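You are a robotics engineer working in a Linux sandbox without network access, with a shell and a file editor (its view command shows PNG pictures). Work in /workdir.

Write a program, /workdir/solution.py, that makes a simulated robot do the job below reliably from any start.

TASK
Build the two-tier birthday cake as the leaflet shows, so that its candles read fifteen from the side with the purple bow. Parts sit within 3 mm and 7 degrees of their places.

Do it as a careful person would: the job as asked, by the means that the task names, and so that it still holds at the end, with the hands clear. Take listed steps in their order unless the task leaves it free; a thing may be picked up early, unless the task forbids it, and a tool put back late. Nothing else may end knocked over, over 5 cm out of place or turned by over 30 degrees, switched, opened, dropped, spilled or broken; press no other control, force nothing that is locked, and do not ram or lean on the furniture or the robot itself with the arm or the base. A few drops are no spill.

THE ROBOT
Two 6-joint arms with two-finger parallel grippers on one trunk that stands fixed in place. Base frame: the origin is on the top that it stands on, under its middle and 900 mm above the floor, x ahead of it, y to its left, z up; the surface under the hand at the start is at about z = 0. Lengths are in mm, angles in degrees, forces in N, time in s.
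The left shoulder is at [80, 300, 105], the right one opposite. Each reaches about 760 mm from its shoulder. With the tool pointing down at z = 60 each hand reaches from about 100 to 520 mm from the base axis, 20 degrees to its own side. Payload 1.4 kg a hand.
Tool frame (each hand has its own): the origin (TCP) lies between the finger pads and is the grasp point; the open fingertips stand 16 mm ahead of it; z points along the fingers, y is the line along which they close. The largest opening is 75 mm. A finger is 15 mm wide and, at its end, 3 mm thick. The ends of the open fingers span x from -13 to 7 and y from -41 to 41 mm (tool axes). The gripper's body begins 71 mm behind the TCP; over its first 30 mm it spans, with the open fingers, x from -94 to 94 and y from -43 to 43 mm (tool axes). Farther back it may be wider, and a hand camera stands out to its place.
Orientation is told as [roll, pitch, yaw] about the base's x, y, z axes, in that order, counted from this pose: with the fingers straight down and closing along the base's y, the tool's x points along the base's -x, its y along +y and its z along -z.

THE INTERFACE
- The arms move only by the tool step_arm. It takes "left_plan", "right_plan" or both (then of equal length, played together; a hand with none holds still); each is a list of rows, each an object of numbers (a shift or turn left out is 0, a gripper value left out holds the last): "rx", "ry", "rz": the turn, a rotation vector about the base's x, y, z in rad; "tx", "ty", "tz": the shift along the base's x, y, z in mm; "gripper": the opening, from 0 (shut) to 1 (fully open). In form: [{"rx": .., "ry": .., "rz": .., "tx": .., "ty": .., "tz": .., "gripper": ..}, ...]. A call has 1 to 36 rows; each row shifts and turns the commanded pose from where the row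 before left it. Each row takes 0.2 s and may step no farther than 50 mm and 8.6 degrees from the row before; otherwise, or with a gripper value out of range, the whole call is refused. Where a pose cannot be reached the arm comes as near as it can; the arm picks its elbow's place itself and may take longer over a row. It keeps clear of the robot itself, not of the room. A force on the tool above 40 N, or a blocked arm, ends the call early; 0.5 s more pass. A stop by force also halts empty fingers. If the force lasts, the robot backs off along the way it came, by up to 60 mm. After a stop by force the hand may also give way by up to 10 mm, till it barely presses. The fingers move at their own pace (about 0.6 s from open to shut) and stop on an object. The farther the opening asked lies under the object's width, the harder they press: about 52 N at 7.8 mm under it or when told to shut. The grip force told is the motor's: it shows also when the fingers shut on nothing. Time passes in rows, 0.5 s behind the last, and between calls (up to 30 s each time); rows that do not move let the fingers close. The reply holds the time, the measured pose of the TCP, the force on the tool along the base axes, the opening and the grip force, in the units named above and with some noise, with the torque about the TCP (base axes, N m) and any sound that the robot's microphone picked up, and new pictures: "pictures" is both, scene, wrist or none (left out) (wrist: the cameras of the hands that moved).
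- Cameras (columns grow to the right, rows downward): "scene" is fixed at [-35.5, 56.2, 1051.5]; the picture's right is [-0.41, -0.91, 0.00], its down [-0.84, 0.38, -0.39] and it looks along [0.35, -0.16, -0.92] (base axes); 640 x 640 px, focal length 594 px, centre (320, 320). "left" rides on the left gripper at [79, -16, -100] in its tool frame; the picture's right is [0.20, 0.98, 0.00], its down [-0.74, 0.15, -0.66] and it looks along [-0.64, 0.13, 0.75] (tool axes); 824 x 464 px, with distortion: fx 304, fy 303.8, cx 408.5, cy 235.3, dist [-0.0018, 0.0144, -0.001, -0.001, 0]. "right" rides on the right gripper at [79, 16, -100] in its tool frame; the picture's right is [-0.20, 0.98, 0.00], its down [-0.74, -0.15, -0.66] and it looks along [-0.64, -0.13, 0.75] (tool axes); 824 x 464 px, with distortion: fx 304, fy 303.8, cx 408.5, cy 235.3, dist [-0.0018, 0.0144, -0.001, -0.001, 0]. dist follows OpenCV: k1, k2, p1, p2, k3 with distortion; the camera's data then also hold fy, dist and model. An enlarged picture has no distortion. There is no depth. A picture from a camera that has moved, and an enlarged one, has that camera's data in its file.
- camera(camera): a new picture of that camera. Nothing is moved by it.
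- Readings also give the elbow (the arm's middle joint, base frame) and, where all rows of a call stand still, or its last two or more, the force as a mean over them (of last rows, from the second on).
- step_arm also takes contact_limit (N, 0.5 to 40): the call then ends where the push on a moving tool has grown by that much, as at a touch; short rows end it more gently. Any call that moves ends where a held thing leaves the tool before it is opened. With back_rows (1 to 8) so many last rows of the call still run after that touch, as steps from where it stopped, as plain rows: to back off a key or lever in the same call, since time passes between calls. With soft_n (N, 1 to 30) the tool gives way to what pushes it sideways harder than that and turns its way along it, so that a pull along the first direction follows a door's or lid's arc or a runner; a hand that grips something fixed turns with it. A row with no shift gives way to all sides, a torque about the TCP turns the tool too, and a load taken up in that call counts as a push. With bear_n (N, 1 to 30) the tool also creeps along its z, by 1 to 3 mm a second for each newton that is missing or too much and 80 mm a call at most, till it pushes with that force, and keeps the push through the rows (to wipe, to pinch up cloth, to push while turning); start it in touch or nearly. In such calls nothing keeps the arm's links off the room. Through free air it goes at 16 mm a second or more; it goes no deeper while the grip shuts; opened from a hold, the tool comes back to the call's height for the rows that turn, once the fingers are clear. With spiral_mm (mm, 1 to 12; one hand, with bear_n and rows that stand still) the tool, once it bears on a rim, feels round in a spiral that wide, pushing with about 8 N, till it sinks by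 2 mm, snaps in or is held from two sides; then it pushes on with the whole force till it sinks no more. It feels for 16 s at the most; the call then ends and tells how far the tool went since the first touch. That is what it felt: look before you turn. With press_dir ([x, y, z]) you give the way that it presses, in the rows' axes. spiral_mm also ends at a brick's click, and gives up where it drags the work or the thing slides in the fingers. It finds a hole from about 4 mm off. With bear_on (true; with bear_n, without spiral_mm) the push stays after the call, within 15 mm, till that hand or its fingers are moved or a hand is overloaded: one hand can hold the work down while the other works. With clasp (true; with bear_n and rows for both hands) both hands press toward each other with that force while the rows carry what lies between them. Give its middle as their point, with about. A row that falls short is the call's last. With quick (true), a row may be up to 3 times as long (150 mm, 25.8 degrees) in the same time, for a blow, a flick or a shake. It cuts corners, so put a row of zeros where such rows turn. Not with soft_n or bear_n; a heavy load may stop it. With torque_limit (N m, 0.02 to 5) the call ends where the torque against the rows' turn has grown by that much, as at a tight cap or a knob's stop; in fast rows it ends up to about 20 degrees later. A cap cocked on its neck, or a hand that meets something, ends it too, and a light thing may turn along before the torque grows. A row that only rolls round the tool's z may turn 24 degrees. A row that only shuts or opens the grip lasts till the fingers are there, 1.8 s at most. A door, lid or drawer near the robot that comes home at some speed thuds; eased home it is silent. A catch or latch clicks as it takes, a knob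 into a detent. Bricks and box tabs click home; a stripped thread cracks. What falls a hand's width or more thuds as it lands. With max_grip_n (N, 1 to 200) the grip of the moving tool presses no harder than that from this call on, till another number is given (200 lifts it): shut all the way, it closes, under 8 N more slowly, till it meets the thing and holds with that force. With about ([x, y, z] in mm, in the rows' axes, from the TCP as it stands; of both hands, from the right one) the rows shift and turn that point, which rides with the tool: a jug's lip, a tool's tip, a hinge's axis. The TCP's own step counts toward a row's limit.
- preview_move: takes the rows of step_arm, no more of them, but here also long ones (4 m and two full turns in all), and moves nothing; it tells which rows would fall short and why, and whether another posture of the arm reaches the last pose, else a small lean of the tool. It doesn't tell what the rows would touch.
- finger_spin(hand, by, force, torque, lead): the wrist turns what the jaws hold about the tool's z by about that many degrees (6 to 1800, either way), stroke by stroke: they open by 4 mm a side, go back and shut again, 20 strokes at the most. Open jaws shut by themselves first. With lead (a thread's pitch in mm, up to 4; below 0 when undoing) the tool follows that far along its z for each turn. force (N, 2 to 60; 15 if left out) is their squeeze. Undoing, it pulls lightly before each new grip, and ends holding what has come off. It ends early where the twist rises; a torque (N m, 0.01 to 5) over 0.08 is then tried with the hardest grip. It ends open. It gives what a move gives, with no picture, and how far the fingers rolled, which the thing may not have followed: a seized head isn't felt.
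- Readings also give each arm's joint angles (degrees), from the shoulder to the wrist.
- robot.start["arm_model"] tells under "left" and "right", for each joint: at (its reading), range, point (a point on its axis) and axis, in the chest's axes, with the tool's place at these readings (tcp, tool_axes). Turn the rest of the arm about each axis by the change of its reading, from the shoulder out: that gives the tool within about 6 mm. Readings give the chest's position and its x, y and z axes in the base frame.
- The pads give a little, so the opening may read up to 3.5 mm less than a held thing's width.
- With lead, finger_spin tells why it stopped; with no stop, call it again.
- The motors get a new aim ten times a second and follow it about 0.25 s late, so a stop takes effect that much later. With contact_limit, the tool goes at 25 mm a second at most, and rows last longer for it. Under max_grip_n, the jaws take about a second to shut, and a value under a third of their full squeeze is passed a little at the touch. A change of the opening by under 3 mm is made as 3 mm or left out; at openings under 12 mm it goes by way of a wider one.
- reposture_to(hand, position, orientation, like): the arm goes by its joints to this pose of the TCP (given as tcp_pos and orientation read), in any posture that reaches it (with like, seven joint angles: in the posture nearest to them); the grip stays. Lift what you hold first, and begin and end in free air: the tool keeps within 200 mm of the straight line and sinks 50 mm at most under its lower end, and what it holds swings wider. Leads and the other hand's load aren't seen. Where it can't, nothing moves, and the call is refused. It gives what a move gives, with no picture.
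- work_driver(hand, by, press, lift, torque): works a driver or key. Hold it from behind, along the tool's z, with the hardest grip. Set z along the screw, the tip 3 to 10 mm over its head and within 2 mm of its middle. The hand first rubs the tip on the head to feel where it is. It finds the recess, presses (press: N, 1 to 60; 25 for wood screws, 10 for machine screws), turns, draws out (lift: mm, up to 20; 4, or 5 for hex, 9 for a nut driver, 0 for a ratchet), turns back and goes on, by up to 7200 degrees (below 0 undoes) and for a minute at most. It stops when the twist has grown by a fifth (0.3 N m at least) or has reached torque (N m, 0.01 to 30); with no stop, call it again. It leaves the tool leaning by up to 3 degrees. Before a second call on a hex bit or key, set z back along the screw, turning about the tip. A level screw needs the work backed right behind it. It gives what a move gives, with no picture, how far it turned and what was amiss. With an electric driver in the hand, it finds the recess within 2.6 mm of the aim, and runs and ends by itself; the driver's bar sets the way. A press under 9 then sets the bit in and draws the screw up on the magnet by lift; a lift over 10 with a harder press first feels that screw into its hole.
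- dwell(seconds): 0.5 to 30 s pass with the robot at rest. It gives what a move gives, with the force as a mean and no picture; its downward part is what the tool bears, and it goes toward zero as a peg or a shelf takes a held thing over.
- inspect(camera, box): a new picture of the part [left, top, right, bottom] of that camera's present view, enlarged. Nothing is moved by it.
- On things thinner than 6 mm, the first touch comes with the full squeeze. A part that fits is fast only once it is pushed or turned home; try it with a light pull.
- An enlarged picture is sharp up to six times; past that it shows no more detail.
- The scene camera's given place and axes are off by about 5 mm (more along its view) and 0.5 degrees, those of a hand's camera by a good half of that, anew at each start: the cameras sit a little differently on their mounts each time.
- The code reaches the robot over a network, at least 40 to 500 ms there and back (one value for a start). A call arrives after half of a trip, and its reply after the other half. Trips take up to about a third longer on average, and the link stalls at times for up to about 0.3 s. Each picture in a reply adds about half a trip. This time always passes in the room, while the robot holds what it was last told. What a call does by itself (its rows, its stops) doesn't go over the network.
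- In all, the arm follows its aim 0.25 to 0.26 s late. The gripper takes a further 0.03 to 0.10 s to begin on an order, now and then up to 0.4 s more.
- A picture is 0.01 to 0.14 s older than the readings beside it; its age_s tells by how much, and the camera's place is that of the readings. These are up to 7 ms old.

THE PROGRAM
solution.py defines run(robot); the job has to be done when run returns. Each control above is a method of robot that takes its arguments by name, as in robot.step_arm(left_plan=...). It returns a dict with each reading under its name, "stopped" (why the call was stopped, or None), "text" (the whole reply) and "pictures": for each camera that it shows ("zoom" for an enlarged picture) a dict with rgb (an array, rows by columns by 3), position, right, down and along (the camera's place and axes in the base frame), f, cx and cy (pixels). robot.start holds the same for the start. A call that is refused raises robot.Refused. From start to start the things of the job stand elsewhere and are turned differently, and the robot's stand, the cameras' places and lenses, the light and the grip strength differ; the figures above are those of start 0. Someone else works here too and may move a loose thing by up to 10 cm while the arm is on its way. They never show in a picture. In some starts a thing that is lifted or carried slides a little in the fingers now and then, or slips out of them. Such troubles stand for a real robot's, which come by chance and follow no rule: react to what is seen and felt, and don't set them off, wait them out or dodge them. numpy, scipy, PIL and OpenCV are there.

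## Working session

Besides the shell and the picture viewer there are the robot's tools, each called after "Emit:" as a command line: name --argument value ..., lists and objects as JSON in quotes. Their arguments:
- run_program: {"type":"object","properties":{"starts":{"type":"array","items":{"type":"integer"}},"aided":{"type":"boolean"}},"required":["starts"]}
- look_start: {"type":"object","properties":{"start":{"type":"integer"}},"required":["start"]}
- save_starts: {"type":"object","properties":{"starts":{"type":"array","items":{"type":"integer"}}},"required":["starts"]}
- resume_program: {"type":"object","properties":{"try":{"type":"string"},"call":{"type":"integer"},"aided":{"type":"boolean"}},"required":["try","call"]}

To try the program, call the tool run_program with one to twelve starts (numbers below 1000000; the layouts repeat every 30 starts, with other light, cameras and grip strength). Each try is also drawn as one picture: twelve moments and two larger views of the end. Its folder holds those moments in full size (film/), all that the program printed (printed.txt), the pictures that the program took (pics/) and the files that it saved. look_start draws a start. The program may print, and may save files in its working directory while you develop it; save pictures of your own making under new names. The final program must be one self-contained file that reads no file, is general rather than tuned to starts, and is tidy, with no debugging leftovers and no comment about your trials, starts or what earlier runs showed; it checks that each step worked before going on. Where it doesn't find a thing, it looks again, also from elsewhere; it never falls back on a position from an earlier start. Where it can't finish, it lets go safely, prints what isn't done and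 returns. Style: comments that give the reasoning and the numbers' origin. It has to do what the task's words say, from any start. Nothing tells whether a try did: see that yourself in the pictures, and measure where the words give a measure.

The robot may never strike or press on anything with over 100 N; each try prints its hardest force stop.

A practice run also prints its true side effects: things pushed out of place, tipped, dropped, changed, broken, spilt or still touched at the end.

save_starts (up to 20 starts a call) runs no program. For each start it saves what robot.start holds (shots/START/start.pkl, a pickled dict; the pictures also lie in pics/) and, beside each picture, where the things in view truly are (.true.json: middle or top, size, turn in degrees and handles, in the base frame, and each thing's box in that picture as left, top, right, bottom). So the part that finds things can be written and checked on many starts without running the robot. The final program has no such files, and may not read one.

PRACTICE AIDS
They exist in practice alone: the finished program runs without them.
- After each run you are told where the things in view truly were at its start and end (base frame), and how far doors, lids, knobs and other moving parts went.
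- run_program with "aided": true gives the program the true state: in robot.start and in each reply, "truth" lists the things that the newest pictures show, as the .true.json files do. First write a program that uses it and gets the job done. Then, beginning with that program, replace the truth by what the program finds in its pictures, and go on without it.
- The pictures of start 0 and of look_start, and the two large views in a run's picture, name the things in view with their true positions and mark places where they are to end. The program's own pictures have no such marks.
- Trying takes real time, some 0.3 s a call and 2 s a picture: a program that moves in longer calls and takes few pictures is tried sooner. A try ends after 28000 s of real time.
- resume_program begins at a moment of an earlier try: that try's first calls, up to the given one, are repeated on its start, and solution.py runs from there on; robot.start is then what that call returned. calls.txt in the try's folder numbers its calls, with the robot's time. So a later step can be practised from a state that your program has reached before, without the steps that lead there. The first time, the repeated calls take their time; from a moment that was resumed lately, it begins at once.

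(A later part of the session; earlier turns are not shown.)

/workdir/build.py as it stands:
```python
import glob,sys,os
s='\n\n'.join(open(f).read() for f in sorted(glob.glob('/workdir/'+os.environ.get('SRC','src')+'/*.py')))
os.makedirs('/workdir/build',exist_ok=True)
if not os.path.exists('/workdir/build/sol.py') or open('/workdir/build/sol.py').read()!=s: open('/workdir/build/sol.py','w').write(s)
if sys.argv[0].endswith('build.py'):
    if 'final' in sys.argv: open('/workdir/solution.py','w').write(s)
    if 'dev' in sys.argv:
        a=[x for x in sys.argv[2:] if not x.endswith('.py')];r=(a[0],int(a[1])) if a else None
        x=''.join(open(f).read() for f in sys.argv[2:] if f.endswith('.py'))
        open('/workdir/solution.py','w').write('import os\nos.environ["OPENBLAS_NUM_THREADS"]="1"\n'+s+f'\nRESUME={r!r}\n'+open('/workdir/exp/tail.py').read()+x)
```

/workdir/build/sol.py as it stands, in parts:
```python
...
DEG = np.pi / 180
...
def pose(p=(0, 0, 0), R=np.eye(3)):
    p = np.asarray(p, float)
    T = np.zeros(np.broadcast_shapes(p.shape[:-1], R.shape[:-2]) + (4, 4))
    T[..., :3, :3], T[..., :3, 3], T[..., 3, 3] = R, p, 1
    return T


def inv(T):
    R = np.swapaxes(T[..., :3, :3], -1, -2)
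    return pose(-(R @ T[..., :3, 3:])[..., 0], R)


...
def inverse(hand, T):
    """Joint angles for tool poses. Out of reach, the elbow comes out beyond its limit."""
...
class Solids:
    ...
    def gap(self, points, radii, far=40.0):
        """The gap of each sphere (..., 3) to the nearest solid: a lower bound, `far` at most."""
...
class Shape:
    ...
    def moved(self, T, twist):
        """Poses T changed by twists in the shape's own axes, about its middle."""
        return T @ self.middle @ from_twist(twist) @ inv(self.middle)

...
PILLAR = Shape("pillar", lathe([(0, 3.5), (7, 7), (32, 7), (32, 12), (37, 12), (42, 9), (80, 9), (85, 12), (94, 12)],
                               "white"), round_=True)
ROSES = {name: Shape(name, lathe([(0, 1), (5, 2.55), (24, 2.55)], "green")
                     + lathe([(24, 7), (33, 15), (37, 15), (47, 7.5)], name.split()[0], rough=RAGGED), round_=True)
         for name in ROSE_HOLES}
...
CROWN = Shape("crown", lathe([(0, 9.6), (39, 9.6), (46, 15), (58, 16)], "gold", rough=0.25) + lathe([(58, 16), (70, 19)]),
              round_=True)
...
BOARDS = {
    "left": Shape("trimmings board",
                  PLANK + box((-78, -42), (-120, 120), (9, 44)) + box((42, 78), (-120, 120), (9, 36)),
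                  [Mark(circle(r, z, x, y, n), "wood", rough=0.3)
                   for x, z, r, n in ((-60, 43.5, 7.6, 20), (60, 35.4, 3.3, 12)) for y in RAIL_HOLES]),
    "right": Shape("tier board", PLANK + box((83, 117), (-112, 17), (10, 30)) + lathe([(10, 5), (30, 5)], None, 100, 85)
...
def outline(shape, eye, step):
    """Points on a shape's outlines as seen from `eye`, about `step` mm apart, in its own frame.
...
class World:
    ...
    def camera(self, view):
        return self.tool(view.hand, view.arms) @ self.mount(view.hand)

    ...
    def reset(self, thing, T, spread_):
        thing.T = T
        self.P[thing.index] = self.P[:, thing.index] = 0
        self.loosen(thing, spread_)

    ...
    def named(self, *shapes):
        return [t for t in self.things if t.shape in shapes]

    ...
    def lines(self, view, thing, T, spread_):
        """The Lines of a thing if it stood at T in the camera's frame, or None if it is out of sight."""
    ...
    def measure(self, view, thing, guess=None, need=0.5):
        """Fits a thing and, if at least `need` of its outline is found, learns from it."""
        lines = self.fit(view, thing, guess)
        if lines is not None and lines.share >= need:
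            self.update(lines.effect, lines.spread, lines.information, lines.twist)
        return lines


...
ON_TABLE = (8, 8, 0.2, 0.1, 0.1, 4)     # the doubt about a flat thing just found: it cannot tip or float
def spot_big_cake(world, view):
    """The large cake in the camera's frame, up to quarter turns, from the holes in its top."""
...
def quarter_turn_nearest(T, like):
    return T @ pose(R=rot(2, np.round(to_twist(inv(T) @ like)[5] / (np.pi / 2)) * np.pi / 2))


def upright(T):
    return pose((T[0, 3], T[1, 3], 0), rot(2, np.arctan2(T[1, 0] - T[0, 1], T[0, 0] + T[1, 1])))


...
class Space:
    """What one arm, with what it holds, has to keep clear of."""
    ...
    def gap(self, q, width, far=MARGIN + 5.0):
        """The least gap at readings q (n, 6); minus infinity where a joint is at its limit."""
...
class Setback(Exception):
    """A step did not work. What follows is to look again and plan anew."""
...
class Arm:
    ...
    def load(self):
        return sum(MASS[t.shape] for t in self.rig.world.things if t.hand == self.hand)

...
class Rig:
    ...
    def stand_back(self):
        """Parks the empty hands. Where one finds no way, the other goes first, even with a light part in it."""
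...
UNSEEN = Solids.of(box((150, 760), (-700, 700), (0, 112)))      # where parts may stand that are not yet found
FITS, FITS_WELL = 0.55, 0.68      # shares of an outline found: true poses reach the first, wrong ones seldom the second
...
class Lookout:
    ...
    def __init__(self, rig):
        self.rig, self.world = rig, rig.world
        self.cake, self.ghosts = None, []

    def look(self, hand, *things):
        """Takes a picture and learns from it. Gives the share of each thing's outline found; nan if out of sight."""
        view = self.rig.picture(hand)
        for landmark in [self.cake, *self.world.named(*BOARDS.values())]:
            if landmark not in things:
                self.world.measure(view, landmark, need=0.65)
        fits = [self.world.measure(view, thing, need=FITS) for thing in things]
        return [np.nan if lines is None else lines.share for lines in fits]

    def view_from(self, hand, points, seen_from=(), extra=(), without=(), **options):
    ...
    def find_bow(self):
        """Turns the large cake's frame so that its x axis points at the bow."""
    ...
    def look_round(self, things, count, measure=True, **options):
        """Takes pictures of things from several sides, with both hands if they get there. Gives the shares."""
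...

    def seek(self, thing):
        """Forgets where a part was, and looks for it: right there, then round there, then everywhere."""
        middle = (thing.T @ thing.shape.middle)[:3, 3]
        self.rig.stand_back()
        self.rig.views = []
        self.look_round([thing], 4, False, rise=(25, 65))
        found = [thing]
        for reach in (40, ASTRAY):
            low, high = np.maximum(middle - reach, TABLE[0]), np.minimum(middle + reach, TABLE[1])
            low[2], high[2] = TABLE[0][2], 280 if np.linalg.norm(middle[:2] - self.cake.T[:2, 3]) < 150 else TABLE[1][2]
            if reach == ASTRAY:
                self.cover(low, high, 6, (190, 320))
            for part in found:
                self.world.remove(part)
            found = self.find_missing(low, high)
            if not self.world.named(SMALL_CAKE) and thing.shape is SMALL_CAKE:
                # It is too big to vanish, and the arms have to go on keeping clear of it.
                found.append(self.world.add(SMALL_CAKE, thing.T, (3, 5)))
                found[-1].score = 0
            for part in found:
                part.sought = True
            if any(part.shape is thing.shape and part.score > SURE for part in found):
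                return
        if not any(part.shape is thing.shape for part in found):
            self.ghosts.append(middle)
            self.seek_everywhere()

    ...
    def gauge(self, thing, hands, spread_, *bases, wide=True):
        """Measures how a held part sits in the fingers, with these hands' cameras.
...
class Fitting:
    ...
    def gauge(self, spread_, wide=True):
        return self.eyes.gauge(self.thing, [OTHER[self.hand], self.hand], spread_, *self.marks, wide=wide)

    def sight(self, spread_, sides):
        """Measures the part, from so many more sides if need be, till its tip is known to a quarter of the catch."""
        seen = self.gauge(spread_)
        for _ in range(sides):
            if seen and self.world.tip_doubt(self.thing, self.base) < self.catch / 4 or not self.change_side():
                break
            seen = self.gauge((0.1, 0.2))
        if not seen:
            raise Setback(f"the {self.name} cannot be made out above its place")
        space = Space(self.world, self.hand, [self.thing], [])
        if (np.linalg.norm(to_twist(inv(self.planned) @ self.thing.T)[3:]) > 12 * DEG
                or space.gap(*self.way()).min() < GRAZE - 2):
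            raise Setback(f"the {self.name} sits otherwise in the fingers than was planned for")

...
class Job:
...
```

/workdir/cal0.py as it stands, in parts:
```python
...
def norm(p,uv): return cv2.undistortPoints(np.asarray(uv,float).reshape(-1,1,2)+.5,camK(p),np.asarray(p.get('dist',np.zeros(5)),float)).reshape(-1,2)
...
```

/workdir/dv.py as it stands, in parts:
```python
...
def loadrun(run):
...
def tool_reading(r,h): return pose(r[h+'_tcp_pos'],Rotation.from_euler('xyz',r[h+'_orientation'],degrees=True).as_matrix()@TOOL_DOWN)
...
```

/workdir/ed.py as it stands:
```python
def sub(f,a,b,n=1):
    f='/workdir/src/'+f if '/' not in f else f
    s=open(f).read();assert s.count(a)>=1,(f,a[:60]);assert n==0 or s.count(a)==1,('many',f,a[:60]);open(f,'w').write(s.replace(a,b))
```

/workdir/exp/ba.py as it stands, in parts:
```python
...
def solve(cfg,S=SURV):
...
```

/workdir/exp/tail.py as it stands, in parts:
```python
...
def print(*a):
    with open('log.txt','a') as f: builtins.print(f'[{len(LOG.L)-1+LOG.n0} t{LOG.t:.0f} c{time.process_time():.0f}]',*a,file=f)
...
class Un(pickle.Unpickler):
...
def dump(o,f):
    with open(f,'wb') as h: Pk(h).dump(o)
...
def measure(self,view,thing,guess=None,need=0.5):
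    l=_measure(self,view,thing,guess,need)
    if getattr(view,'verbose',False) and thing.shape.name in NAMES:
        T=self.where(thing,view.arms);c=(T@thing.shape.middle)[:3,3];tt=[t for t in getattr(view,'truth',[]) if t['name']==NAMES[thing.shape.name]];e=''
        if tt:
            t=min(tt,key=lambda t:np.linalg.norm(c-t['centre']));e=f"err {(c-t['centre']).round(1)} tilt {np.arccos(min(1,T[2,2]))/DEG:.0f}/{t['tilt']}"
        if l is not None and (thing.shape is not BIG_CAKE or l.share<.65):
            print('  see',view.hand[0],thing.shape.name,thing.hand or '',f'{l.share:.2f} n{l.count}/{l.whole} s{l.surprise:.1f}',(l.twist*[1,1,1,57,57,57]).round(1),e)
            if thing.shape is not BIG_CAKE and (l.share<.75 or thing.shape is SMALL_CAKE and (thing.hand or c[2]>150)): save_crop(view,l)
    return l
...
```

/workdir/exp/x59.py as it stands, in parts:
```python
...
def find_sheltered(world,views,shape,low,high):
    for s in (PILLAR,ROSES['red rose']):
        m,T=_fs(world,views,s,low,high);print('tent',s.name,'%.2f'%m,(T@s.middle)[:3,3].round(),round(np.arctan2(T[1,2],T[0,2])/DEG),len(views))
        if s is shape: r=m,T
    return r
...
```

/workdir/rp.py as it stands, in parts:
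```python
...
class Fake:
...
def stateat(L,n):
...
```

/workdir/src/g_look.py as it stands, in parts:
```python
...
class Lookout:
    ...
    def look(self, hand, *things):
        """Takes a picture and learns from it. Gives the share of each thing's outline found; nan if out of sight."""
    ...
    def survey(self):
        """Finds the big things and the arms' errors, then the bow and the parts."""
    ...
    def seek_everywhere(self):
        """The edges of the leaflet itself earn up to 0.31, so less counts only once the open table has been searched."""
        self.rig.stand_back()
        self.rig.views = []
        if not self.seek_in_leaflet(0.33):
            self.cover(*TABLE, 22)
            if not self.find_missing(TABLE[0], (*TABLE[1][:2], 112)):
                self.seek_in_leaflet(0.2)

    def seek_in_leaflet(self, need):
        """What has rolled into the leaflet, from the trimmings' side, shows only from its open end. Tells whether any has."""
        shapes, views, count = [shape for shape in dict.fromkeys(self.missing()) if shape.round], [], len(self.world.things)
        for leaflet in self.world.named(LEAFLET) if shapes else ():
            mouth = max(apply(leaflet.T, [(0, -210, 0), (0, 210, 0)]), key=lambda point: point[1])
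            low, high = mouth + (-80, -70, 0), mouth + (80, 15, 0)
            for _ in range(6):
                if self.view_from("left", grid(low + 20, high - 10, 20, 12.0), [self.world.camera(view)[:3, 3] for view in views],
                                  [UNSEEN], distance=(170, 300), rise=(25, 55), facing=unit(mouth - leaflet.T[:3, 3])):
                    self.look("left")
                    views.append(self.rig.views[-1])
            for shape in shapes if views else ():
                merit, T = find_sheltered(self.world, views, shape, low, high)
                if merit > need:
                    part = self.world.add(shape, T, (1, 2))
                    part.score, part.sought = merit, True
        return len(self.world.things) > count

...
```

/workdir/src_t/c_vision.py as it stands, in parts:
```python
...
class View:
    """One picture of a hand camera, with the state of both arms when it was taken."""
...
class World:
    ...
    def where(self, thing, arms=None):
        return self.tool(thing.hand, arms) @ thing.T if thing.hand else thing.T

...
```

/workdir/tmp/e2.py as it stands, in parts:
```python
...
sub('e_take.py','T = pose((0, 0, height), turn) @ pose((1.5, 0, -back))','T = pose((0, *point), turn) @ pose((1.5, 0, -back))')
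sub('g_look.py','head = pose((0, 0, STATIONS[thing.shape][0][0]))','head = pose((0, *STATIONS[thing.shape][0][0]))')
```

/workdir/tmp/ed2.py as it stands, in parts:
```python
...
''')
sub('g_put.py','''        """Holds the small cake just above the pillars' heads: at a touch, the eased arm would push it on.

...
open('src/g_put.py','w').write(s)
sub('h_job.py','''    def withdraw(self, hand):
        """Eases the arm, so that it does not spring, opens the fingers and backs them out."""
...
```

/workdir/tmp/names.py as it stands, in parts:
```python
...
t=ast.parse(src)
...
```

```bash
cd /workdir; sed -n '/^class Rig/,$p' src/f_move.py; sed -n '/^def viewpoint/,/^def [a-u]/p' src/e_*.py | head -70; grep -n "class Setback" -B2 -A12 src/*.py
```

```text
class Rig:
    """Both arms with their cameras, and the filter that they feed."""

    def __init__(self, robot):
        self.robot, self.arms = robot, {}
        self.world = World({hand: ArmState(inverse(hand, tool_reading(robot.start, hand)), np.zeros(6),
                                           robot.start[hand + "_gripper_width"]) for hand in HANDS})
        self.arms = {hand: Arm(self, hand) for hand in HANDS}
        self.views = [View(hand, robot.start["pictures"][hand], self.world.arms) for hand in HANDS]

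    def read(self, reply):
        for hand, arm in self.arms.items():
            arm.squeeze = reply[hand + "_finger_force"]
            self.world.arm_moved(hand, ArmState(inverse(hand, tool_reading(reply, hand)), arm.travel,
                                                reply[hand + "_gripper_width"], arm.load))

    def picture(self, hand):
        # A row that stands still lets the arm come to rest, and gives readings along with the picture.
        reply = self.robot.step_arm(**{hand + "_plan": [{"tx": 0}]}, pictures="wrist")
        self.read(reply)
        self.views = self.views[-35:] + [View(hand, reply["pictures"][hand], self.world.arms)]
        return self.views[-1]

    def space(self, hand, extra=()):
        other = OTHER[hand]
        return Space(self.world, hand, others=[self.world.arm_solids(other, self.world.arms[other]), *extra])

    def go(self, hand, q, width=None, extra=(), ask=True):
        """Takes an arm to readings q by a clear route. With `ask`, the other arm makes way if need be."""
        arm = self.arms[hand]
        arm.check_aim()
        level = any(t.hand == hand and t.shape is SMALL_CAKE for t in self.world.things)
        wide, alone = max(arm.state.width, width or 0), Space(self.world, hand, others=list(extra))
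        start = np.clip(arm.state.q, USEFUL_MIN + 2.5 * DEG, JOINT_MAX - 2.5 * DEG)
        for attempt in range(4):
            if ask and (attempt or self.space(hand, extra).gap(q[None], wide)[0] < alone.gap(q[None], wide, MARGIN)[0] - 2):
                self.make_way(OTHER[hand], [*extra, self.world.arm_solids(hand, ArmState(q, 0, wide))], extra)
            space = self.space(hand, extra)
            legs = (level_route(space, wide, *self.world.chain_at(hand, np.array([start, q]), space.load)[0]) if level
                    else route(space, wide, start, q))
            if legs is not None:
                path = arm.path_along(legs, 0.5 if level else 1)
                if (barred := arm.first_barred(path)) is None:
                    arm.extra = np.zeros((2, 6))
                    arm.follow(path, width)
                    return arm.check_aim()
                self.world.shunned[hand].append(barred)
            elif attempt or not ask:
                break
        self.world.shunned[hand] += [q] * ask
        raise Setback(f"no clear route for the {hand} arm")

    def make_way(self, hand, clear_of=(), extra=(), load=0.0):
        """Parks a hand that holds no more than this load; farther out if the first place is too near to the solids."""
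        state = self.world.arms[hand]
        park = PARKS[hand][Space(self.world, hand, others=list(clear_of)).gap(PARKS[hand], state.width, 50).argmax()]
        if self.arms[hand].load <= load and np.abs(state.q - park).max() > 5 * DEG:
            self.go(hand, park, extra=extra, ask=False)

    def stand_back(self):
        """Parks the empty hands. Where one finds no way, the other goes first, even with a light part in it."""
        for hand in HANDS:
            try:
                self.make_way(hand)
            except Setback:
                with contextlib.suppress(Setback):
                    self.make_way(OTHER[hand], load=MASS[CROWN])
                with contextlib.suppress(Setback):
                    self.make_way(hand)
def viewpoint(space, points, seen_from=(), distance=(190, 300), rise=(20, 60), blockers=None, facing=None):
    """Readings from which the hand's camera sees most of the points, and from a new side.

    Gives a few, the best first. facing: the only side from which the points can be seen, to 50 degrees.
    """
    world, hand, rng, count = space.world, space.hand, space.world.rng, 4000
    middle, high = points.mean(0), rng.uniform(*rise, count) * DEG
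    around = rng.uniform(0, 2 * np.pi, count) if facing is None else np.arctan2(facing[1], facing[0]) + rng.uniform(-0.9, 0.9, count)
    outward = np.c_[np.cos(high) * np.cos(around), np.cos(high) * np.sin(around), np.sin(high)]
    away = rng.uniform(*distance, count)
    # The fingers fill the picture's lower middle, so the points go into its upper half.
    R = (frame(-outward, -UP) @ rot(2, rng.normal(0, 1.0, count)) @ rot(0, -rng.uniform(5, 22, count) * DEG)
         @ rot(1, rng.uniform(-25, 25, count) * DEG))
    cameras = pose(middle + outward * away[:, None], R)
    q = space.joints(cameras @ inv(world.mount(hand)))
    cost = away / distance[0] + 0.35 * np.linalg.norm((q - world.arms[hand].q) * TRAVEL_COST, axis=1)
    for eye in seen_from:
        cost += 2 * np.abs(outward @ unit(eye - middle)) ** 3
    usable = np.flatnonzero(joint_room(q) > 6 * DEG)
    usable = usable[np.argsort(cost[usable])[:600]]
    usable = usable[space.gap(q[usable], world.arms[hand].width) > MARGIN]
    usable = np.r_[usable[:30], rng.permutation(usable[30:])[:40]]
    own = gripper_solids(hand, world.arms[hand].width, False).at(inv(world.mount(hand)))
    for k in usable:
        eye, local = cameras[k, :3, 3], apply(inv(cameras[k]), points)
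        shown = ((np.abs(local[:, :2]) < local[:, 2:] * (1.2, 0.68)).all(1) & ~own.hide(np.zeros(3), local, 2)
                 & ~(blockers or space.solids).hide(eye, points, 1))
        cost[k] += 8 * (1 - shown.mean())
    return q[usable[np.argsort(cost[usable])[:4]]]
# ---------------------------------------------------------------- grips

MASS = {SMALL_CAKE: 0.46, PILLAR: 0.02, CROWN: 0.03, **dict.fromkeys([*ROSES.values(), *CANDLES.values()], 0.01)}
# The heights above its seat at which a part is let go, enters its hole, and is brought by the free move.
# A candle leaves the fingers little room between the cake's top and the crown's head.
HEIGHTS = {SMALL_CAKE: (0, SMALL_PEG, SMALL_PEG + 18), PILLAR: (0, 32, 50), CROWN: (0, 40, 58),
           **dict.fromkeys(ROSES.values(), (0, 24, 42)), **dict.fromkeys(CANDLES.values(), (5, CANDLE_PEG, 30))}
ALL_ROUND = np.arange(0, 360, 10)
FACES, EDGES = (90, 270), (0, 180)
# Where a shape is gripped: the point (y, z) between the fingers, its width there, turns about its axis, and a cost.
STATIONS = {
    PILLAR: [((0, z), width, ALL_ROUND, cost) for z, width, cost in ((89, 24, 0), (68, 18, 0), (56, 18, 0.2), (16, 14, 1))],
    SMALL_CAKE: [((0, 85), 12, ALL_ROUND + 5, 0)],
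    CROWN: [((0, z), width, ALL_ROUND, cost) for z, width, cost in ((52, 31, 0.5), (62, 36, 1), (24, 19.2, 0), (10, 19.2, 0.5))],
    **dict.fromkeys(ROSES.values(), [((0, 35), 30, ALL_ROUND, 0), ((0, 10), 5.1, ALL_ROUND, 1)]),
    CANDLES["candle 1"]: [((0, z), 12, FACES, cost) for z, cost in ((22, 0.5), (29, 0.5), (42, 0), (57, 0.3))]
    + [((-3.8, 52), 17, EDGES, 1), ((0, 22), 23, EDGES, 1.5), ((0, 8), 3.6, FACES, 1.5), ((0, 8), 10, EDGES, 2)],
    CANDLES["candle 5"]: [((0, z), 12, FACES, cost) for z, cost in ((22, 0.5), (29, 0.5), (43, 0), (59, 0.3))]
    + [((0.6, 58), 23, EDGES, 1.5), ((0, 31), 26.7, EDGES, 1), ((0, 8), 3.6, FACES, 1.5), ((0, 8), 10, EDGES, 2)]}
SPARE = 14           # by so much the fingers open wider than the part: twice the hand's error, on each side
LET_GO = 7           # and by so much to let go of it
BACK = 35            # the straight way in and out: the fingertips' 16 mm and the widest part's half
HANDOVER_COST = 4.0  # about that of a grip with 2 mm of room: a hand-over is one more thing that may fail


class Grips:
    """All ways to grip a shape. T[kind, spin] are the tool's poses in the shape's frame.

    Only a round shape has more than one spin: it may be put down at another than it was taken.
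    """

    def __init__(self, T, width, cost):
        self.T, self.width, self.cost = np.array(T), np.array(width, float), np.array(cost, float)

    @staticmethod
    @functools.cache
    def of(shape, bold=False):
        """bold: a rose's head is nearly a ball, so the fingers may also close on it askew."""
        rows = []
        for (point, width, spins, cost), lean, back, skew in itertools.product(
                STATIONS[shape], range(-170, 181, 10), (2, 10), (0, -20, 20, -40, 40, -60, 60)):
src/f_move.py-1-# ---------------------------------------------------------------- moving
src/f_move.py-2-
src/f_move.py:3:class Setback(Exception):
src/f_move.py-4-    """A step did not work. What follows is to look again and plan anew."""
src/f_move.py-5-
src/f_move.py-6-
src/f_move.py-7-class Astray(Setback):
src/f_move.py-8-    """A thing is not where or how it was thought to be."""
src/f_move.py-9-
src/f_move.py-10-    def __init__(self, thing, message):
src/f_move.py-11-        super().__init__(message)
src/f_move.py-12-        self.thing = thing
src/f_move.py-13-
src/f_move.py-14-
src/f_move.py-15-# Fitted to the differences between aims and readings. A joint yields by SAG for each N m of a
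```

```bash
cd /workdir; cp -r src src_bak_060; cat > tmp/e61.py <<'E'
import sys;sys.path.insert(0,'/workdir')
from ed import sub
sub('g_look.py','''        self.cake, self.ghosts = None, []
''','''        self.cake, self.ghosts = None, []
        self.misses = 0          # pictures running in which the large cake should have shown, and did not
''')
sub('g_look.py','''        for landmark in [self.cake, *self.world.named(*BOARDS.values())]:
            if landmark not in things:
                self.world.measure(view, landmark, need=0.65)
        fits = [self.world.measure(view, thing, need=FITS) for thing in things]
        return [np.nan if lines is None else lines.share for lines in fits]
''','''        landmarks = [t for t in [self.cake, *self.world.named(*BOARDS.values())] if t not in things]
        fits = {t: self.world.measure(view, t, need=FITS if t in things else 0.65) for t in [*landmarks, *things]}
        if (cake := fits[self.cake]) and cake.count > 0.4 * cake.whole:
            # Chance alone matches up to a third of an outline.
            self.misses = self.misses + 1 if cake.share < 0.35 else 0
        return [np.nan if fits[t] is None else fits[t].share for t in things]
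''')
sub('g_look.py','''    def seek(self, thing):
''','''    def follow_cake(self):
        """Finds the large cake anew if the last pictures have missed it; tells whether it has been moved."""
        if self.misses < 2:
            return False
        world, cake, self.rig.views = self.world, self.cake, self.rig.views[-2:]
        self.look_round([cake], 4, False, extra=[UNSEEN], distance=(280, 400), rise=(45, 80))
        self.misses = 0
        for view in self.rig.views[::-1]:
            if (T := spot_big_cake(world, view)) is not None:
                T = quarter_turn_nearest(upright(world.camera(view) @ T), cake.T)
                for thing in [t for t in world.things if t is not cake and not t.hand]:
                    if np.linalg.norm((thing.T - cake.T)[:2, 3]) < 100:
                        world.reset(thing, T @ inv(cake.T) @ thing.T, (2, 2))
                world.reset(cake, T, ON_TABLE)
                for other in [view, *self.rig.views]:
                    world.measure(other, cake, need=0.65)
                self.find_bow()
                return True
        return False

    def seek(self, thing):
''')
sub('g_put.py','''            seen = self.gauge((0.1, 0.2))
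        if not seen:
''','''            seen = self.gauge((0.1, 0.2))
        if self.eyes.follow_cake():
            raise Setback("the large cake has been moved")
        if not seen:
''')
sub('h_job.py','''            self.rig.stand_back()
        for thing in lost:
''','''            self.rig.stand_back()
        self.eyes.follow_cake()
        for thing in lost:
''')
E
python3 tmp/e61.py; python3 build.py; python3 tmp/names.py build/sol.py; grep -n "edges\b\|surprise\|FINGER\b" src/*.py; cat dv.py | head -40; grep -n "__len__\|__bool__" src/*.py
```

```text
unused local key in genexpr
unused local key in genexpr
unused local colour in part
unused local M in squeezed
unused local colour in lathe
unused local x in lathe
unused local y in lathe
unused local rough in lathe
unused local step in border
unused local width in gripper_solids
unused local k in genexpr
unused local shapes in named
unused local without in solids
unused local arms in solids
unused local plank in find_landmarks
unused local votes in colour_merit
unused local turns in tries_with
unused local tested in find_parts
unused local tree in grow
unused local width in present
unused local spins in present
unused local other in crowding
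unused local width in crowding
unused local world in ways_on
unused local seat in ways_on
unused local light in plan_pick
unused local turned in plan_pick
unused local then in plan_pick
unused local at in path_along
unused local view in look
unused local known in find_missing
unused local step in open_places
unused globals ['FINGER', 'RAIL_HOLES', '_', 'run', 'thick', 'x', 'y']
unknown attrs ['Refused', 'equations', 'preview_move', 'reposture_to', 'start', 'step_arm', 'vertices']
unused methods []
unused attrs ['edges', 'surprise']
src/b_shapes.py:223:FINGER = [finger_part(*FINGER_SECTIONS[:3]), finger_part(*FINGER_SECTIONS[2:]),
src/b_shapes.py:225:FINGERS = {s: Solids.of([Piece(p.corners * (1, s, 1)) for p in FINGER]) for s in (1, -1)}
src/c_vision.py:92:        edges = np.roll(loop, -1, 0) - loop
src/c_vision.py:93:        ends = np.cumsum(np.linalg.norm(cross(edges, unit(loop - eye)), axis=1) + 1e-6)
src/c_vision.py:96:        points = loop[k] + edges[k] * (1 - (ends[k] - at) / np.diff(ends, prepend=0)[k])[:, None]
src/c_vision.py:97:        rows.append((points, unit(edges[k]), points - piece.centre, piece))
src/c_vision.py:151:        self.score_edges(view, along)
src/c_vision.py:153:    def score_edges(self, view, along):
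src/c_vision.py:179:        """Least squares on the nearest good edges: the twist, its information and the share that fits.
src/c_vision.py:181:        Blur and exposure move all edges outward or inward alike; that shift is a seventh unknown.
src/c_vision.py:196:        self.edges = self.where[rows, k]
src/c_vision.py:204:    """The twist, within the spread, that puts most of these Lines on edges (cross-entropy method)."""
src/c_vision.py:442:        lines.surprise = float(np.sqrt(twist @ np.linalg.solve(spread_, twist)))
src/d_find.py:368:    It is too dark there for colours alone, and edges are faint. So all places and turns are
src/g_look.py:215:        """The edges of the leaflet itself earn up to 0.31, so less counts only once the open table has been searched."""
# development helpers
import os,sys,glob,json,pickle,time,subprocess
os.environ.setdefault('OMP_NUM_THREADS','1');os.environ.setdefault('OPENBLAS_NUM_THREADS','1')
exec(open('/workdir/build.py').read(),{})
sys.path.insert(0,'/workdir/build');sys.path.insert(0,'/workdir')
import sol
from sol import *
from PIL import Image
from mont import mont
np.set_printoptions(linewidth=220,suppress=True,precision=2)
def loadrun(run):
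    d=f'/workdir/runs/{run}';L=pickle.load(open(d+'/log.pkl','rb'));fs={}
    for f in sorted(glob.glob(d+'/pics/*.png'),key=lambda f:int(os.path.basename(f).split('_')[0])):
        fs.setdefault(os.path.basename(f)[:-4].split('_',1)[1],[]).append(f)
    for n,k,r in L:
        for c,p in r['pictures'].items():
            f=fs[c].pop(0)
            if 'rgb' not in p: p['rgb']=np.array(Image.open(f).convert('RGB'))
    return L
SURV=[0,1,32,5,6,9,10,11,12,18,20,24]
def tool_reading(r,h): return pose(r[h+'_tcp_pos'],Rotation.from_euler('xyz',r[h+'_orientation'],degrees=True).as_matrix()@TOOL_DOWN)
def views_of(L):
    V=[];st={};T={}
    for n,k,r in L:
        for t in r.get('truth',[]): T[(t['name'],tuple(t['centre']))]=t
        if 'left_tcp_pos' in r:
            for h in HANDS:
                q=inverse(h,tool_reading(r,h));tr=np.zeros(6)
                if h in st: tr=np.clip(st[h].travel+(q-st[h].q)/(.5*DEG),-1,1)
                st[h]=ArmState(q,tr,r[h+'_gripper_width'])
        for c,p in r['pictures'].items():
            if c in HANDS: V.append(View(c,p,dict(st)))
    return V,list(T.values())
def draw(view,lines,im=None,s=1):
    im=cv2.resize(view.rgb,None,fx=s,fy=s,interpolation=cv2.INTER_CUBIC) if im is None else im
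    if lines is not None:
        for p,n,e,t in zip(lines.pixels,lines.normals,lines.edges,lines.trust):
            a=(p+.5)*s-.5;cv2.circle(im,(int(a[0]*16),int(a[1]*16)),int(16*max(.6,s/3)),(0,255,0) if t>.6 else (255,0,0),-1,cv2.LINE_AA,4)
    return im
def crop(view,lines,size=300,pad=12):
```

```bash
cd /workdir; sed -n '/^def likeness/,/^def [a-k]/p' src/c_vision.py | head -50; sed -n 176,202p src/c_vision.py; sed -n 218,226p src/b_shapes.py; grep -n "RAIL_HOLES\|\bthick\b" src/*.py
```

```text
def likeness(rgb, colour):
    """How well white-balanced pixels fit a colour, from 0 to 1."""
    r, g, b = (np.log(rgb[..., k] + 6) for k in range(3))
    fit = 1
    for x, (low, high, width) in zip((r - g, b - g, g), COLOURS[colour]):
        fit = fit * np.clip(0.5 + np.minimum(x - low, high - x) / (2 * width), 0, 1)
    return fit


class View:
    """One picture of a hand camera, with the state of both arms when it was taken."""

    def __init__(self, hand, picture, arms):
        self.hand, self.arms = hand, arms
        self.rgb = np.ascontiguousarray(picture["rgb"][..., :3])
        self.f = np.float32([picture["f"], picture.get("fy", picture["f"])])
        self.centre = np.float32([picture["cx"], picture["cy"]]) - 0.5
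        self.dist = np.float32(picture.get("dist", np.zeros(5)))
        self.size = np.array(self.rgb.shape[1::-1])
        # Steel, tiles and walls fill most of any picture and are grey: they show the colour cast.
        sample = self.rgb[::6, ::6].reshape(-1, 3).astype(np.float32) + 1
        grey = sample[(sample.min(1) > 50) & (sample.max(1) < 235) & (sample.max(1) < 1.3 * sample.min(1))]
        self.cast = np.median(grey / grey[:, 1:2], axis=0) if len(grey) > 200 else np.ones(3, np.float32)

    def pixels(self, points):
        """Pixels of points given in the camera's frame; those behind it land far outside."""
        depth = np.maximum(points[..., 2], 1e-3)
        x, y = np.clip(points[..., 0] / depth, -3, 3), np.clip(points[..., 1] / depth, -3, 3)
        k1, k2, p1, p2, k3 = self.dist
        r2 = x * x + y * y
        radial = 1 + r2 * (k1 + r2 * (k2 + r2 * k3))
        return np.stack([x * radial + 2 * p1 * x * y + p2 * (r2 + 2 * x * x),
                         y * radial + p1 * (r2 + 2 * y * y) + 2 * p2 * x * y], -1) * self.f + self.centre

    def rays(self, pixels):
        K = np.array([[self.f[0], 0, self.centre[0]], [0, self.f[1], self.centre[1]], [0, 0, 1]])
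        flat = cv2.undistortPoints(np.asarray(pixels, float).reshape(-1, 1, 2), K, self.dist).reshape(-1, 2)
        return np.c_[flat, np.ones(len(flat))]

    def shows(self, pixels, margin=3):
        inside = (pixels > margin) & (pixels < self.size - 1 - margin)
        return inside[..., 0] & inside[..., 1]

    def colours(self, pixels):
        """White-balanced colours at a 2-dimensional array of pixels."""
        return cv2.remap(self.rgb, pixels.astype(np.float32), None, cv2.INTER_LINEAR,
                         borderMode=cv2.BORDER_REPLICATE).astype(np.float32) / self.cast


def outline(shape, eye, step):
        return np.pad(np.sqrt(np.sqrt(self.score.astype(np.float32) ** 4 @ near)), ((0, 0), (1, 1)))

    def refine(self, twist, spread_):
        """Least squares on the nearest good edges: the twist, its information and the share that fits.

        Blur and exposure move all edges outward or inward alike; that shift is a seventh unknown.
        """
        J = np.c_[self.J, np.ones(self.count)]
        prior = np.zeros((7, 7))
        prior[:6, :6], prior[6, 6] = np.linalg.inv(spread_), 1 / 0.3 ** 2
        start = np.r_[twist, 0]
        x, rows = start.copy(), np.arange(self.count)
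        for slack in (1.5, 1.2, 0.9, 0.7, 0.6, 0.6):
            miss = self.where - (J @ (x - start))[:, None]
            pull = self.score * np.exp(-0.5 * (miss / np.hypot(slack, self.noise)[:, None]) ** 2)
            k = pull.argmax(1)
            self.trust = pull[rows, k] / (pull[rows, k] + 0.15) * 1.15
            weight = self.trust * self.novelty / self.noise ** 2
            H = (J.T * weight) @ J
            x = x + np.linalg.solve(H + prior, J.T @ (weight * miss[rows, k]) - prior @ x)
        self.edges = self.where[rows, k]
        information = H[:6, :6] - np.outer(H[:6, 6], H[6, :6]) / (H[6, 6] + prior[6, 6])
        found = np.minimum(pull[rows, k] / 0.35, 1)
        self.found = {c: found[self.colours == c].mean() for c in set(self.colours) if (self.colours == c).sum() >= 12}
        return x[:6], information, float(found @ self.worth)


    """From sections (z, least x, greatest x, thickness); y counts from the finger's inner face."""
    return Piece([(x, y, z) for z, x0, x1, thick in sections for x in (x0, x1) for y in (0, thick)])


FINGER_SECTIONS = [(16, -1, 5, 2.5), (4, -12, 7, 5.5), (-28, -40, 8, 15), (-42, -62, 8, 30), (-64, -62, 8, 30)]
FINGER = [finger_part(*FINGER_SECTIONS[:3]), finger_part(*FINGER_SECTIONS[2:]),
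          finger_part((-42, -62, -60, 30), (-48, -97, -60, 20), (-60, -97, -60, 20))]
FINGERS = {s: Solids.of([Piece(p.corners * (1, s, 1)) for p in FINGER]) for s in (1, -1)}
PALM = Solids.of(box((-95, 6), (-47, 47), (-84, -54)) + lathe([(-195, 30), (-80, 30)], None, -44))
src/b_shapes.py:201:RAIL_HOLES = (-93, -31, 31, 93)
src/b_shapes.py:206:                   for x, z, r, n in ((-60, 43.5, 7.6, 20), (60, 35.4, 3.3, 12)) for y in RAIL_HOLES]),
src/b_shapes.py:211:LEAFLET = Shape("leaflet", [Piece([(x + inward, y, z) for x, z in ends for y in (-210, 210) for inward in (0, thick)])
src/b_shapes.py:212:                            for ends, thick in ((((96, 3), (-54, 265)), -4), (((-97, 0), (-58, 265)), 4))]
src/b_shapes.py:219:    return Piece([(x, y, z) for z, x0, x1, thick in sections for x in (x0, x1) for y in (0, thick)])
src/b_shapes.py:238:    """The way in which the wrist yaw's motor stands out of the wrist: by 80 mm, and 58 mm thick."""
src/e_plan.py:6:        x0, x1, thick = (np.interp(z, sections[:, 0], sections[:, k]) for k in (1, 2, 3))
src/e_plan.py:7:        count = int(np.ceil((x1 - x0 - thick) / max(thick, 7))) + 1
src/e_plan.py:8:        rows += [(x, thick / 2, z, thick / 2) for x in np.linspace(x0 + thick / 2, x1 - thick / 2, count)]
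src/f_move.py:223:        """Grips the small cake's 12 mm dowel. That takes 4.5 N, at which it is 10 mm thick; from 7 N on it is dented.
```

```bash
cd /workdir; grep -n "shaded" src/*.py | head; cat > tmp/e62.py <<'E'
import sys;sys.path.insert(0,'/workdir')
from ed import sub
sub('c_vision.py','''        self.edges = self.where[rows, k]
''','')
sub('c_vision.py','''        lines.surprise = float(np.sqrt(twist @ np.linalg.solve(spread_, twist)))
''','')
sub('g_look.py','''        """The edges of the leaflet itself earn up to 0.31, so less counts only once the open table has been searched."""
        self.rig.stand_back()
        self.rig.views = []
        if not self.seek_in_leaflet(0.33):
''','''        """A doubtful find in the leaflet counts only once the open table has been searched."""
        self.rig.stand_back()
        self.rig.views = []
        if not self.seek_in_leaflet(1):
''')
sub('g_look.py','self.seek_in_leaflet(0.2)','self.seek_in_leaflet(0.6)')
sub('g_look.py','''    def seek_in_leaflet(self, need):
''','''    def seek_in_leaflet(self, strictness):
''')
sub('g_look.py','''                if merit > need:
''','''                # The leaflet's own edges earn up to 0.43 as a white part's outline, and 0.1 as a coloured one's.
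                if merit > strictness * (0.46 if shape is PILLAR else 0.22):
''')
E
python3 tmp/e62.py
sed -i 's/s{l.surprise:.1f}/s{np.sqrt(l.twist@np.linalg.solve(l.spread,l.twist)):.1f}/' exp/tail.py
sed -i 's/for p,n,e,t in zip(lines.pixels,lines.normals,lines.edges,lines.trust)/for p,n,t in zip(lines.pixels,lines.normals,lines.trust)/' dv.py
cat > tmp/cake1.py <<'E'
import sys;sys.path.insert(0,'/workdir')
from rp import *
import rp
L=loadrun('060_start331');F=Fake(L,0);rp.LOG=F
t0=time.time();job=Job(F);job.eyes.survey();print('surveyed',F.n,time.time()-t0,job.eyes.misses,job.eyes.cake.T[:3,3],np.arctan2(job.eyes.cake.T[1,0],job.eyes.cake.T[0,0])/DEG)
dump(job,'/workdir/tmp/c331.pkl')
E
cat > tmp/cake2.py <<'E'
import sys;sys.path.insert(0,'/workdir')
from rp import *
import rp
L=loadrun('060_start331');F=Fake(L,0);rp.LOG=F
def V(n):
    r=L[n][2];h=list(r['pictures'])[0];return View(h,r['pictures'][h],stateat(L,n))
pics=[n for n in range(len(L)) if L[n][2]['pictures']]
for first,later in (((131,132),()),((135,136),()),((131,132),(156,159)),((131,132),(169,172,177,180)),((131,132),(185,188,191,194))):
    job=Un(open('/workdir/tmp/c331.pkl','rb')).load();e=job.eyes;w=job.world
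    for n in first:
        v=V(n);w.arms=v.arms;job.rig.picture=lambda h:(job.rig.views.append(v),v)[1];e.look(v.hand,e.cake)
    print('misses',e.misses)
    e.look_round=lambda *a,**k:job.rig.views.extend(V(n) for n in later)
    e.view_from=lambda *a,**k:False
    try: print(e.follow_cake())
    except Setback as s: print(s)
    print(e.cake.T[:3,3],np.arctan2(e.cake.T[1,0],e.cake.T[0,0])/DEG,[spot_big_cake(w,v) is not None for v in job.rig.views])
job=Un(open('/workdir/tmp/c331.pkl','rb')).load();w=job.world
views=[V(n) for n in pics if 200<n<=214]
for s in (CROWN,ROSES['yellow rose']): print(s.name,find_sheltered(w,views,s,np.array((440,130,0)),np.array((600,215,0)))[0])
# the left arm's way in call 130
from itertools import accumulate
r=L[128][2];T=tool_reading(r,'left');gaps=[]
for row in L[130][1]['left_plan']:
    T=pose(T[:3,3]+[row.get(k,0) for k in('tx','ty','tz')],Rotation.from_rotvec([row.get(k,0) for k in('rx','ry','rz')]).as_matrix()@T[:3,:3])
    sp=Space(w,'left',[t for t in w.things if t is not job.eyes.cake],[]);gaps.append(sp.gap(inverse('left',T)[None],10,200)[0])
print(np.round(gaps))
E
timeout 200 python3 tmp/cake1.py && timeout 200 python3 tmp/cake2.py
```

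```text
src/c_vision.py:19:    "shaded white": ((-0.09, 0.18, 0.06), (-0.14, 0.1, 0.05), (4.2, 9, 0.9)),
src/c_vision.py:20:    "shaded gold": ((0.0, 0.9, 0.08), (-9, -0.35, 0.2), (2.8, 9, 0.6)),
src/c_vision.py:21:    "shaded yellow": ((-0.08, 0.7, 0.1), (-9, -0.3, 0.2), (2.8, 9, 0.8)),
src/c_vision.py:22:    "shaded red": ((0.4, 9, 0.4), (-0.3, 0.7, 0.15), ANY),
src/c_vision.py:23:    "shaded green": ((-9, -0.05, 0.15), (-9, -0.05, 0.15), (2.4, 9, 0.8)),
src/c_vision.py:24:    "shaded purple": ((0.2, 9, 0.2), (0.15, 9, 0.15), ANY),
src/c_vision.py:160:            which, shaded = self.colours == colour, f"shaded {colour}"
src/c_vision.py:162:            may_fit[which] = likeness(rgb[which], shaded) if shaded in COLOURS else fits[which]
src/d_find.py:387:                across[:, colours == colour] *= likeness(4 * rgb[0][:, colours == colour], f"shaded {colour}")
surveyed 69 47.64158368110657 0 [291.06  60.79  -0.12] 177.40297239075477
misses 2
False
[291.06  60.79  -0.12] 177.40297239075477 [False, False]
misses 2
False
[291.05  60.79  -0.12] 177.41124294068806 [False, False]
misses 2
False
[291.06  60.79  -0.12] 177.40297239075477 [False, False, False, False]
misses 2
the bow is not to be seen
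[209.57 101.71  -0.09] 178.7430646431647 [False, False, False, True, False, False]
misses 2
the bow is not to be seen
[209.91 102.67  -0.08] 178.01616861416875 [False, False, False, True, True, True]
crown 0.026267615622410607
yellow rose 0.06368434224125476
[49. 47. 44. 41. 38. 36. 34. 33. 33. 34. 38. 42. 45. 45. 45. 47. 48. 49. 51. 53. 50. 47. 43. 39. 39. 39. 39. 39.]
```

```bash
cd /workdir; python3 build.py; wc build/sol.py; sed -n 1,45p src/a_geo.py; grep -n -i "start [0-9]\|trial\|earlier run\|\bruns\b\|practice\|truth\|debug\|TODO\|aided\|\btries\b.*#\|print(" build/sol.py | cut -c1-170; awk 'length>135' build/sol.py | wc -l; echo; grep -h "^ *#" src/b_shapes.py src/c_vision.py src/e_plan.py src/e_take.py src/f_move.py src/a_geo.py | cut -c1-190
```

```text
  2831  19308 151640 build/sol.py
"""Builds the two-tier birthday cake of the leaflet with two arms and their hand cameras.

Every thing has a shape model. One Kalman filter fits these models to their outlines in the
pictures and learns from the same fits how far the arms and cameras are off their readings.
A planner picks grips, hand-overs and paths that keep clear of all that was seen. Each part is
looked at before it is gripped, in the hand and in its place, and is fetched again if need be.

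Lengths are in mm and angles in rad. A pose is a 4 x 4 matrix; a twist is (shift, turn).
"""
import collections
import contextlib
import functools
import itertools
import re

import cv2
import numpy as np
from scipy import ndimage
from scipy.spatial import ConvexHull
from scipy.spatial.transform import Rotation

DEG = np.pi / 180
UP = np.array([0.0, 0.0, 1.0])
HANDS = ("left", "right")
SIDE = {"left": 1, "right": -1}
OTHER = {"left": "right", "right": "left"}


# ---------------------------------------------------------------- poses

def unit(v):
    v = np.asarray(v, float)
    return v / np.maximum(np.linalg.norm(v, axis=-1, keepdims=True), 1e-9)


def cross(a, b):
    """np.cross for 3-vectors without its overhead, which would rule the outline fits."""
    return a[..., [1, 2, 0]] * b[..., [2, 0, 1]] - a[..., [2, 0, 1]] * b[..., [1, 2, 0]]


def rot(axis, angle):
    """Rotation matrices about axis 0, 1 or 2."""
    angle = np.asarray(angle, float)
    i, j = (axis + 1) % 3, (axis + 2) % 3
    R = np.zeros(angle.shape + (3, 3))
1059:# Points on the four corners of the bow's loops, above and below the ribbon that runs all round.
2516:TRIES = 12           # for each place
2809:                print(setback)
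2826:        print(f"Nothing is built: {setback}.")
2831:    print("The cake is built." if done else f"Not done: {', '.join(missing) or 'the last check'}.")
1

# ---------------------------------------------------------------- shapes
# All sizes were measured in enlarged pictures. A shape stands on its origin with z up; x is
# the front (the bow's side) and y is to the right of someone who looks at the front.
# Its stand is a tent of three sheets, open at both ends: a part may lie in there.
# ---------------------------------------------------------------- pictures
# For each colour the ranges of log(red / green), log(blue / green) and log(green) that it keeps
# in light and shade, each with the width of its soft ends.
    # In the gripper's shade, and lit by the pink cake, white looks like steel and yellow like wood.
    # Such ranges are no help in finding a thing, but they do for the inner side of an edge.
        # Steel, tiles and walls fill most of any picture and are grey: they show the colour cast.
    # A seam with a piece of no known colour is no edge. Nor is one behind which the same colour goes on.
        # Each colour counts alike, unless it has few points: only a rose's thin stem tells how it lies.
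        # Neighbouring points err alike: a whole outline counts as 25 independent ones, a ragged one as 4.
# ---------------------------------------------------------------- the filter
# An arm's unknowns: joint offsets, give under weight (per N m), play, the camera's twist on its
# mount, the twist of the arm's foot, and a remainder for each joint that holds only near the
# present posture. Means and spreads are those that calibrations of this robot come to.
    # -- arms
    # -- things
    # -- measuring
# ---------------------------------------------------------------- clearance and routes
# Spheres are rows (x, y, z, radius). Those away from the fingertips are drawn some mm too large.
# The robot's mast and the arms' feet, and the back of the table, which is crowded with the kitchen's things.
        # The hand against the arm's own foot, its shoulder, which is 11 mm thicker, and its upper arm.
        # A posture at which a move has failed counts as an obstacle some 8 degrees wide.
        # Near its ends a route may be as tight as they are.
        # Half of the shoots go any way from anywhere: that is what leads out of a narrow place.
    # Where the full margin leaves no way, half of it has to do.
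    # The fingers fill the picture's lower middle, so the points go into its upper half.
# ---------------------------------------------------------------- grips
# The heights above its seat at which a part is let go, enters its hole, and is brought by the free move.
# A candle leaves the fingers little room between the cake's top and the crown's head.
# Where a shape is gripped: the point (y, z) between the fingers, its width there, turns about its axis, and a cost.
            # The fingers must shut on this station first, and pass the rest of the shape on their way in.
                # The small cake hangs safest where its dowel lies along the fingers.
                # A digit's outline has steps, and a finger that is 2 mm off may close on the wrong one.
    # A push along the fingers is steadiest, and the camera sees the peg best from the side.
    # The small cake springs back along the fingers' line when it is let go. Unless that is a
    # diagonal of its four pegs, it twists itself off the pillars.
    # Both arms' errors add up here, so the gap counts as 2 mm less.
    # Grips much like one that was tried tell little that is new; on a candle, though, every mm counts.
        # A grip that leads nowhere still gets a cornered part out, to be laid down where there is room.
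    # The small cake is too heavy to hand over, but it fits its stand at each quarter turn.
    # The hands meet over the table's middle, in one of many random poses that suit both arms.
# ---------------------------------------------------------------- moving
# Fitted to the differences between aims and readings. A joint yields by SAG for each N m of a
# load, and by OWN_SAG for each N m of the arm's weight. It stays put till its aim is ahead by
# FRICTION, and by BINDING more for each N m that it bears.
        # Near itself the robot may cut a slow move short without a word.
                # What lasts is the fingers' aim, which lies 7.8 mm under the width at 52 N.
        # A row that stands still lets the arm come to rest, and gives readings along with the picture.
# ---------------------------------------------------------------- poses
# ---------------------------------------------------------------- kinematics
# The chain of robot.start["arm_model"] in closed form. The joints are, for both arms alike:
# swing, shoulder, elbow, wrist pitch, wrist yaw, roll. The third reading is always 0.
# The hand cameras' nominal poses in the tool frame, from the data sheet.
```

```bash
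cd /workdir; python3 build.py final; cmp solution.py build/sol.py && python3 -c "import solution" && md5sum solution.py; rm -rf src_bak_061; cp -r src src_bak_061; cat tmp/chk.py; head -c 600 tmp/e58.txt
```

```text
9fd0f665f546ade0fe44eb3c7d2b3072  solution.py
# measure true end positions (pasted from the run reply) against the leaflet
import numpy as np,re,sys
for line in open(sys.argv[1]):
    if not line.strip(): continue
    s,rest=line.split(':',1)
    it=[(n.strip(),np.array(eval(c),float),float(y)) for n,c,y in re.findall(r'([a-zA-Z0-9]+) (\[[^\]]*\]) (-?[\d.]+)',rest)]
    B=[x for x in it if x[0]=='L'][0];a=np.radians(B[2]-90);R=np.array([[np.cos(a),np.sin(a)],[-np.sin(a),np.cos(a)]])
    S={'S':[(0,0,185)],'K':[(0,0,231)],'1':[(30,-18,210)],'5':[(30,18,210)],'Y':[(78.8,0,80),(-78.8,0,80)],'R':[(0,78.8,80),(0,-78.8,80)],'P':[(31.9*a,31.9*b,95) for a in(1,-1) for b in(1,-1)]}
    o=[]
    for n,c,y in it:
        if n=='L':continue
        p=np.r_[R@(c[:2]-B[1][:2]),c[2]];e=min(np.linalg.norm(p-q) for q in S[n])
        o.append(f"{n}:{e:.1f}"+(f"/{(y-B[2]+180)%360-180:.0f}°" if n in 'S15' else ''))
    print(s,' '.join(o))
302: L [292,67,40] -93 S [293,66,185] -93 1 [264,85,210] -91 5 [262,50,210] -89 K [293,66,231] 0 R [296,146,80] 0 R [287,-11,80] 0 Y [370,63,80] 0 Y [213,72,80] 0
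304: L [275,-122,40] -93 S [276,-121,185] -93 1 [247,-102,210] -93 5 [246,-138,210] -92 K [277,-122,231] 0
308: L [240,28,40] -92 S [241,29,185] -94 1 [212,48,210] -93 5 [209,12,210] -94 K [241,29,231] 0
309: L [276,32,40] -87 S [277,33,185] -87 1 [246,49,210] -87 5 [248,13,210] -83 K [278,34,231] 0
310: L [285,-143,40] -91 S [284,-142,185] -91 1 [255,-125,210] -90 5 [254,-161,210] -90 K [284,-143,231] 0
311: L [304,-101,40] -89 S [3
```

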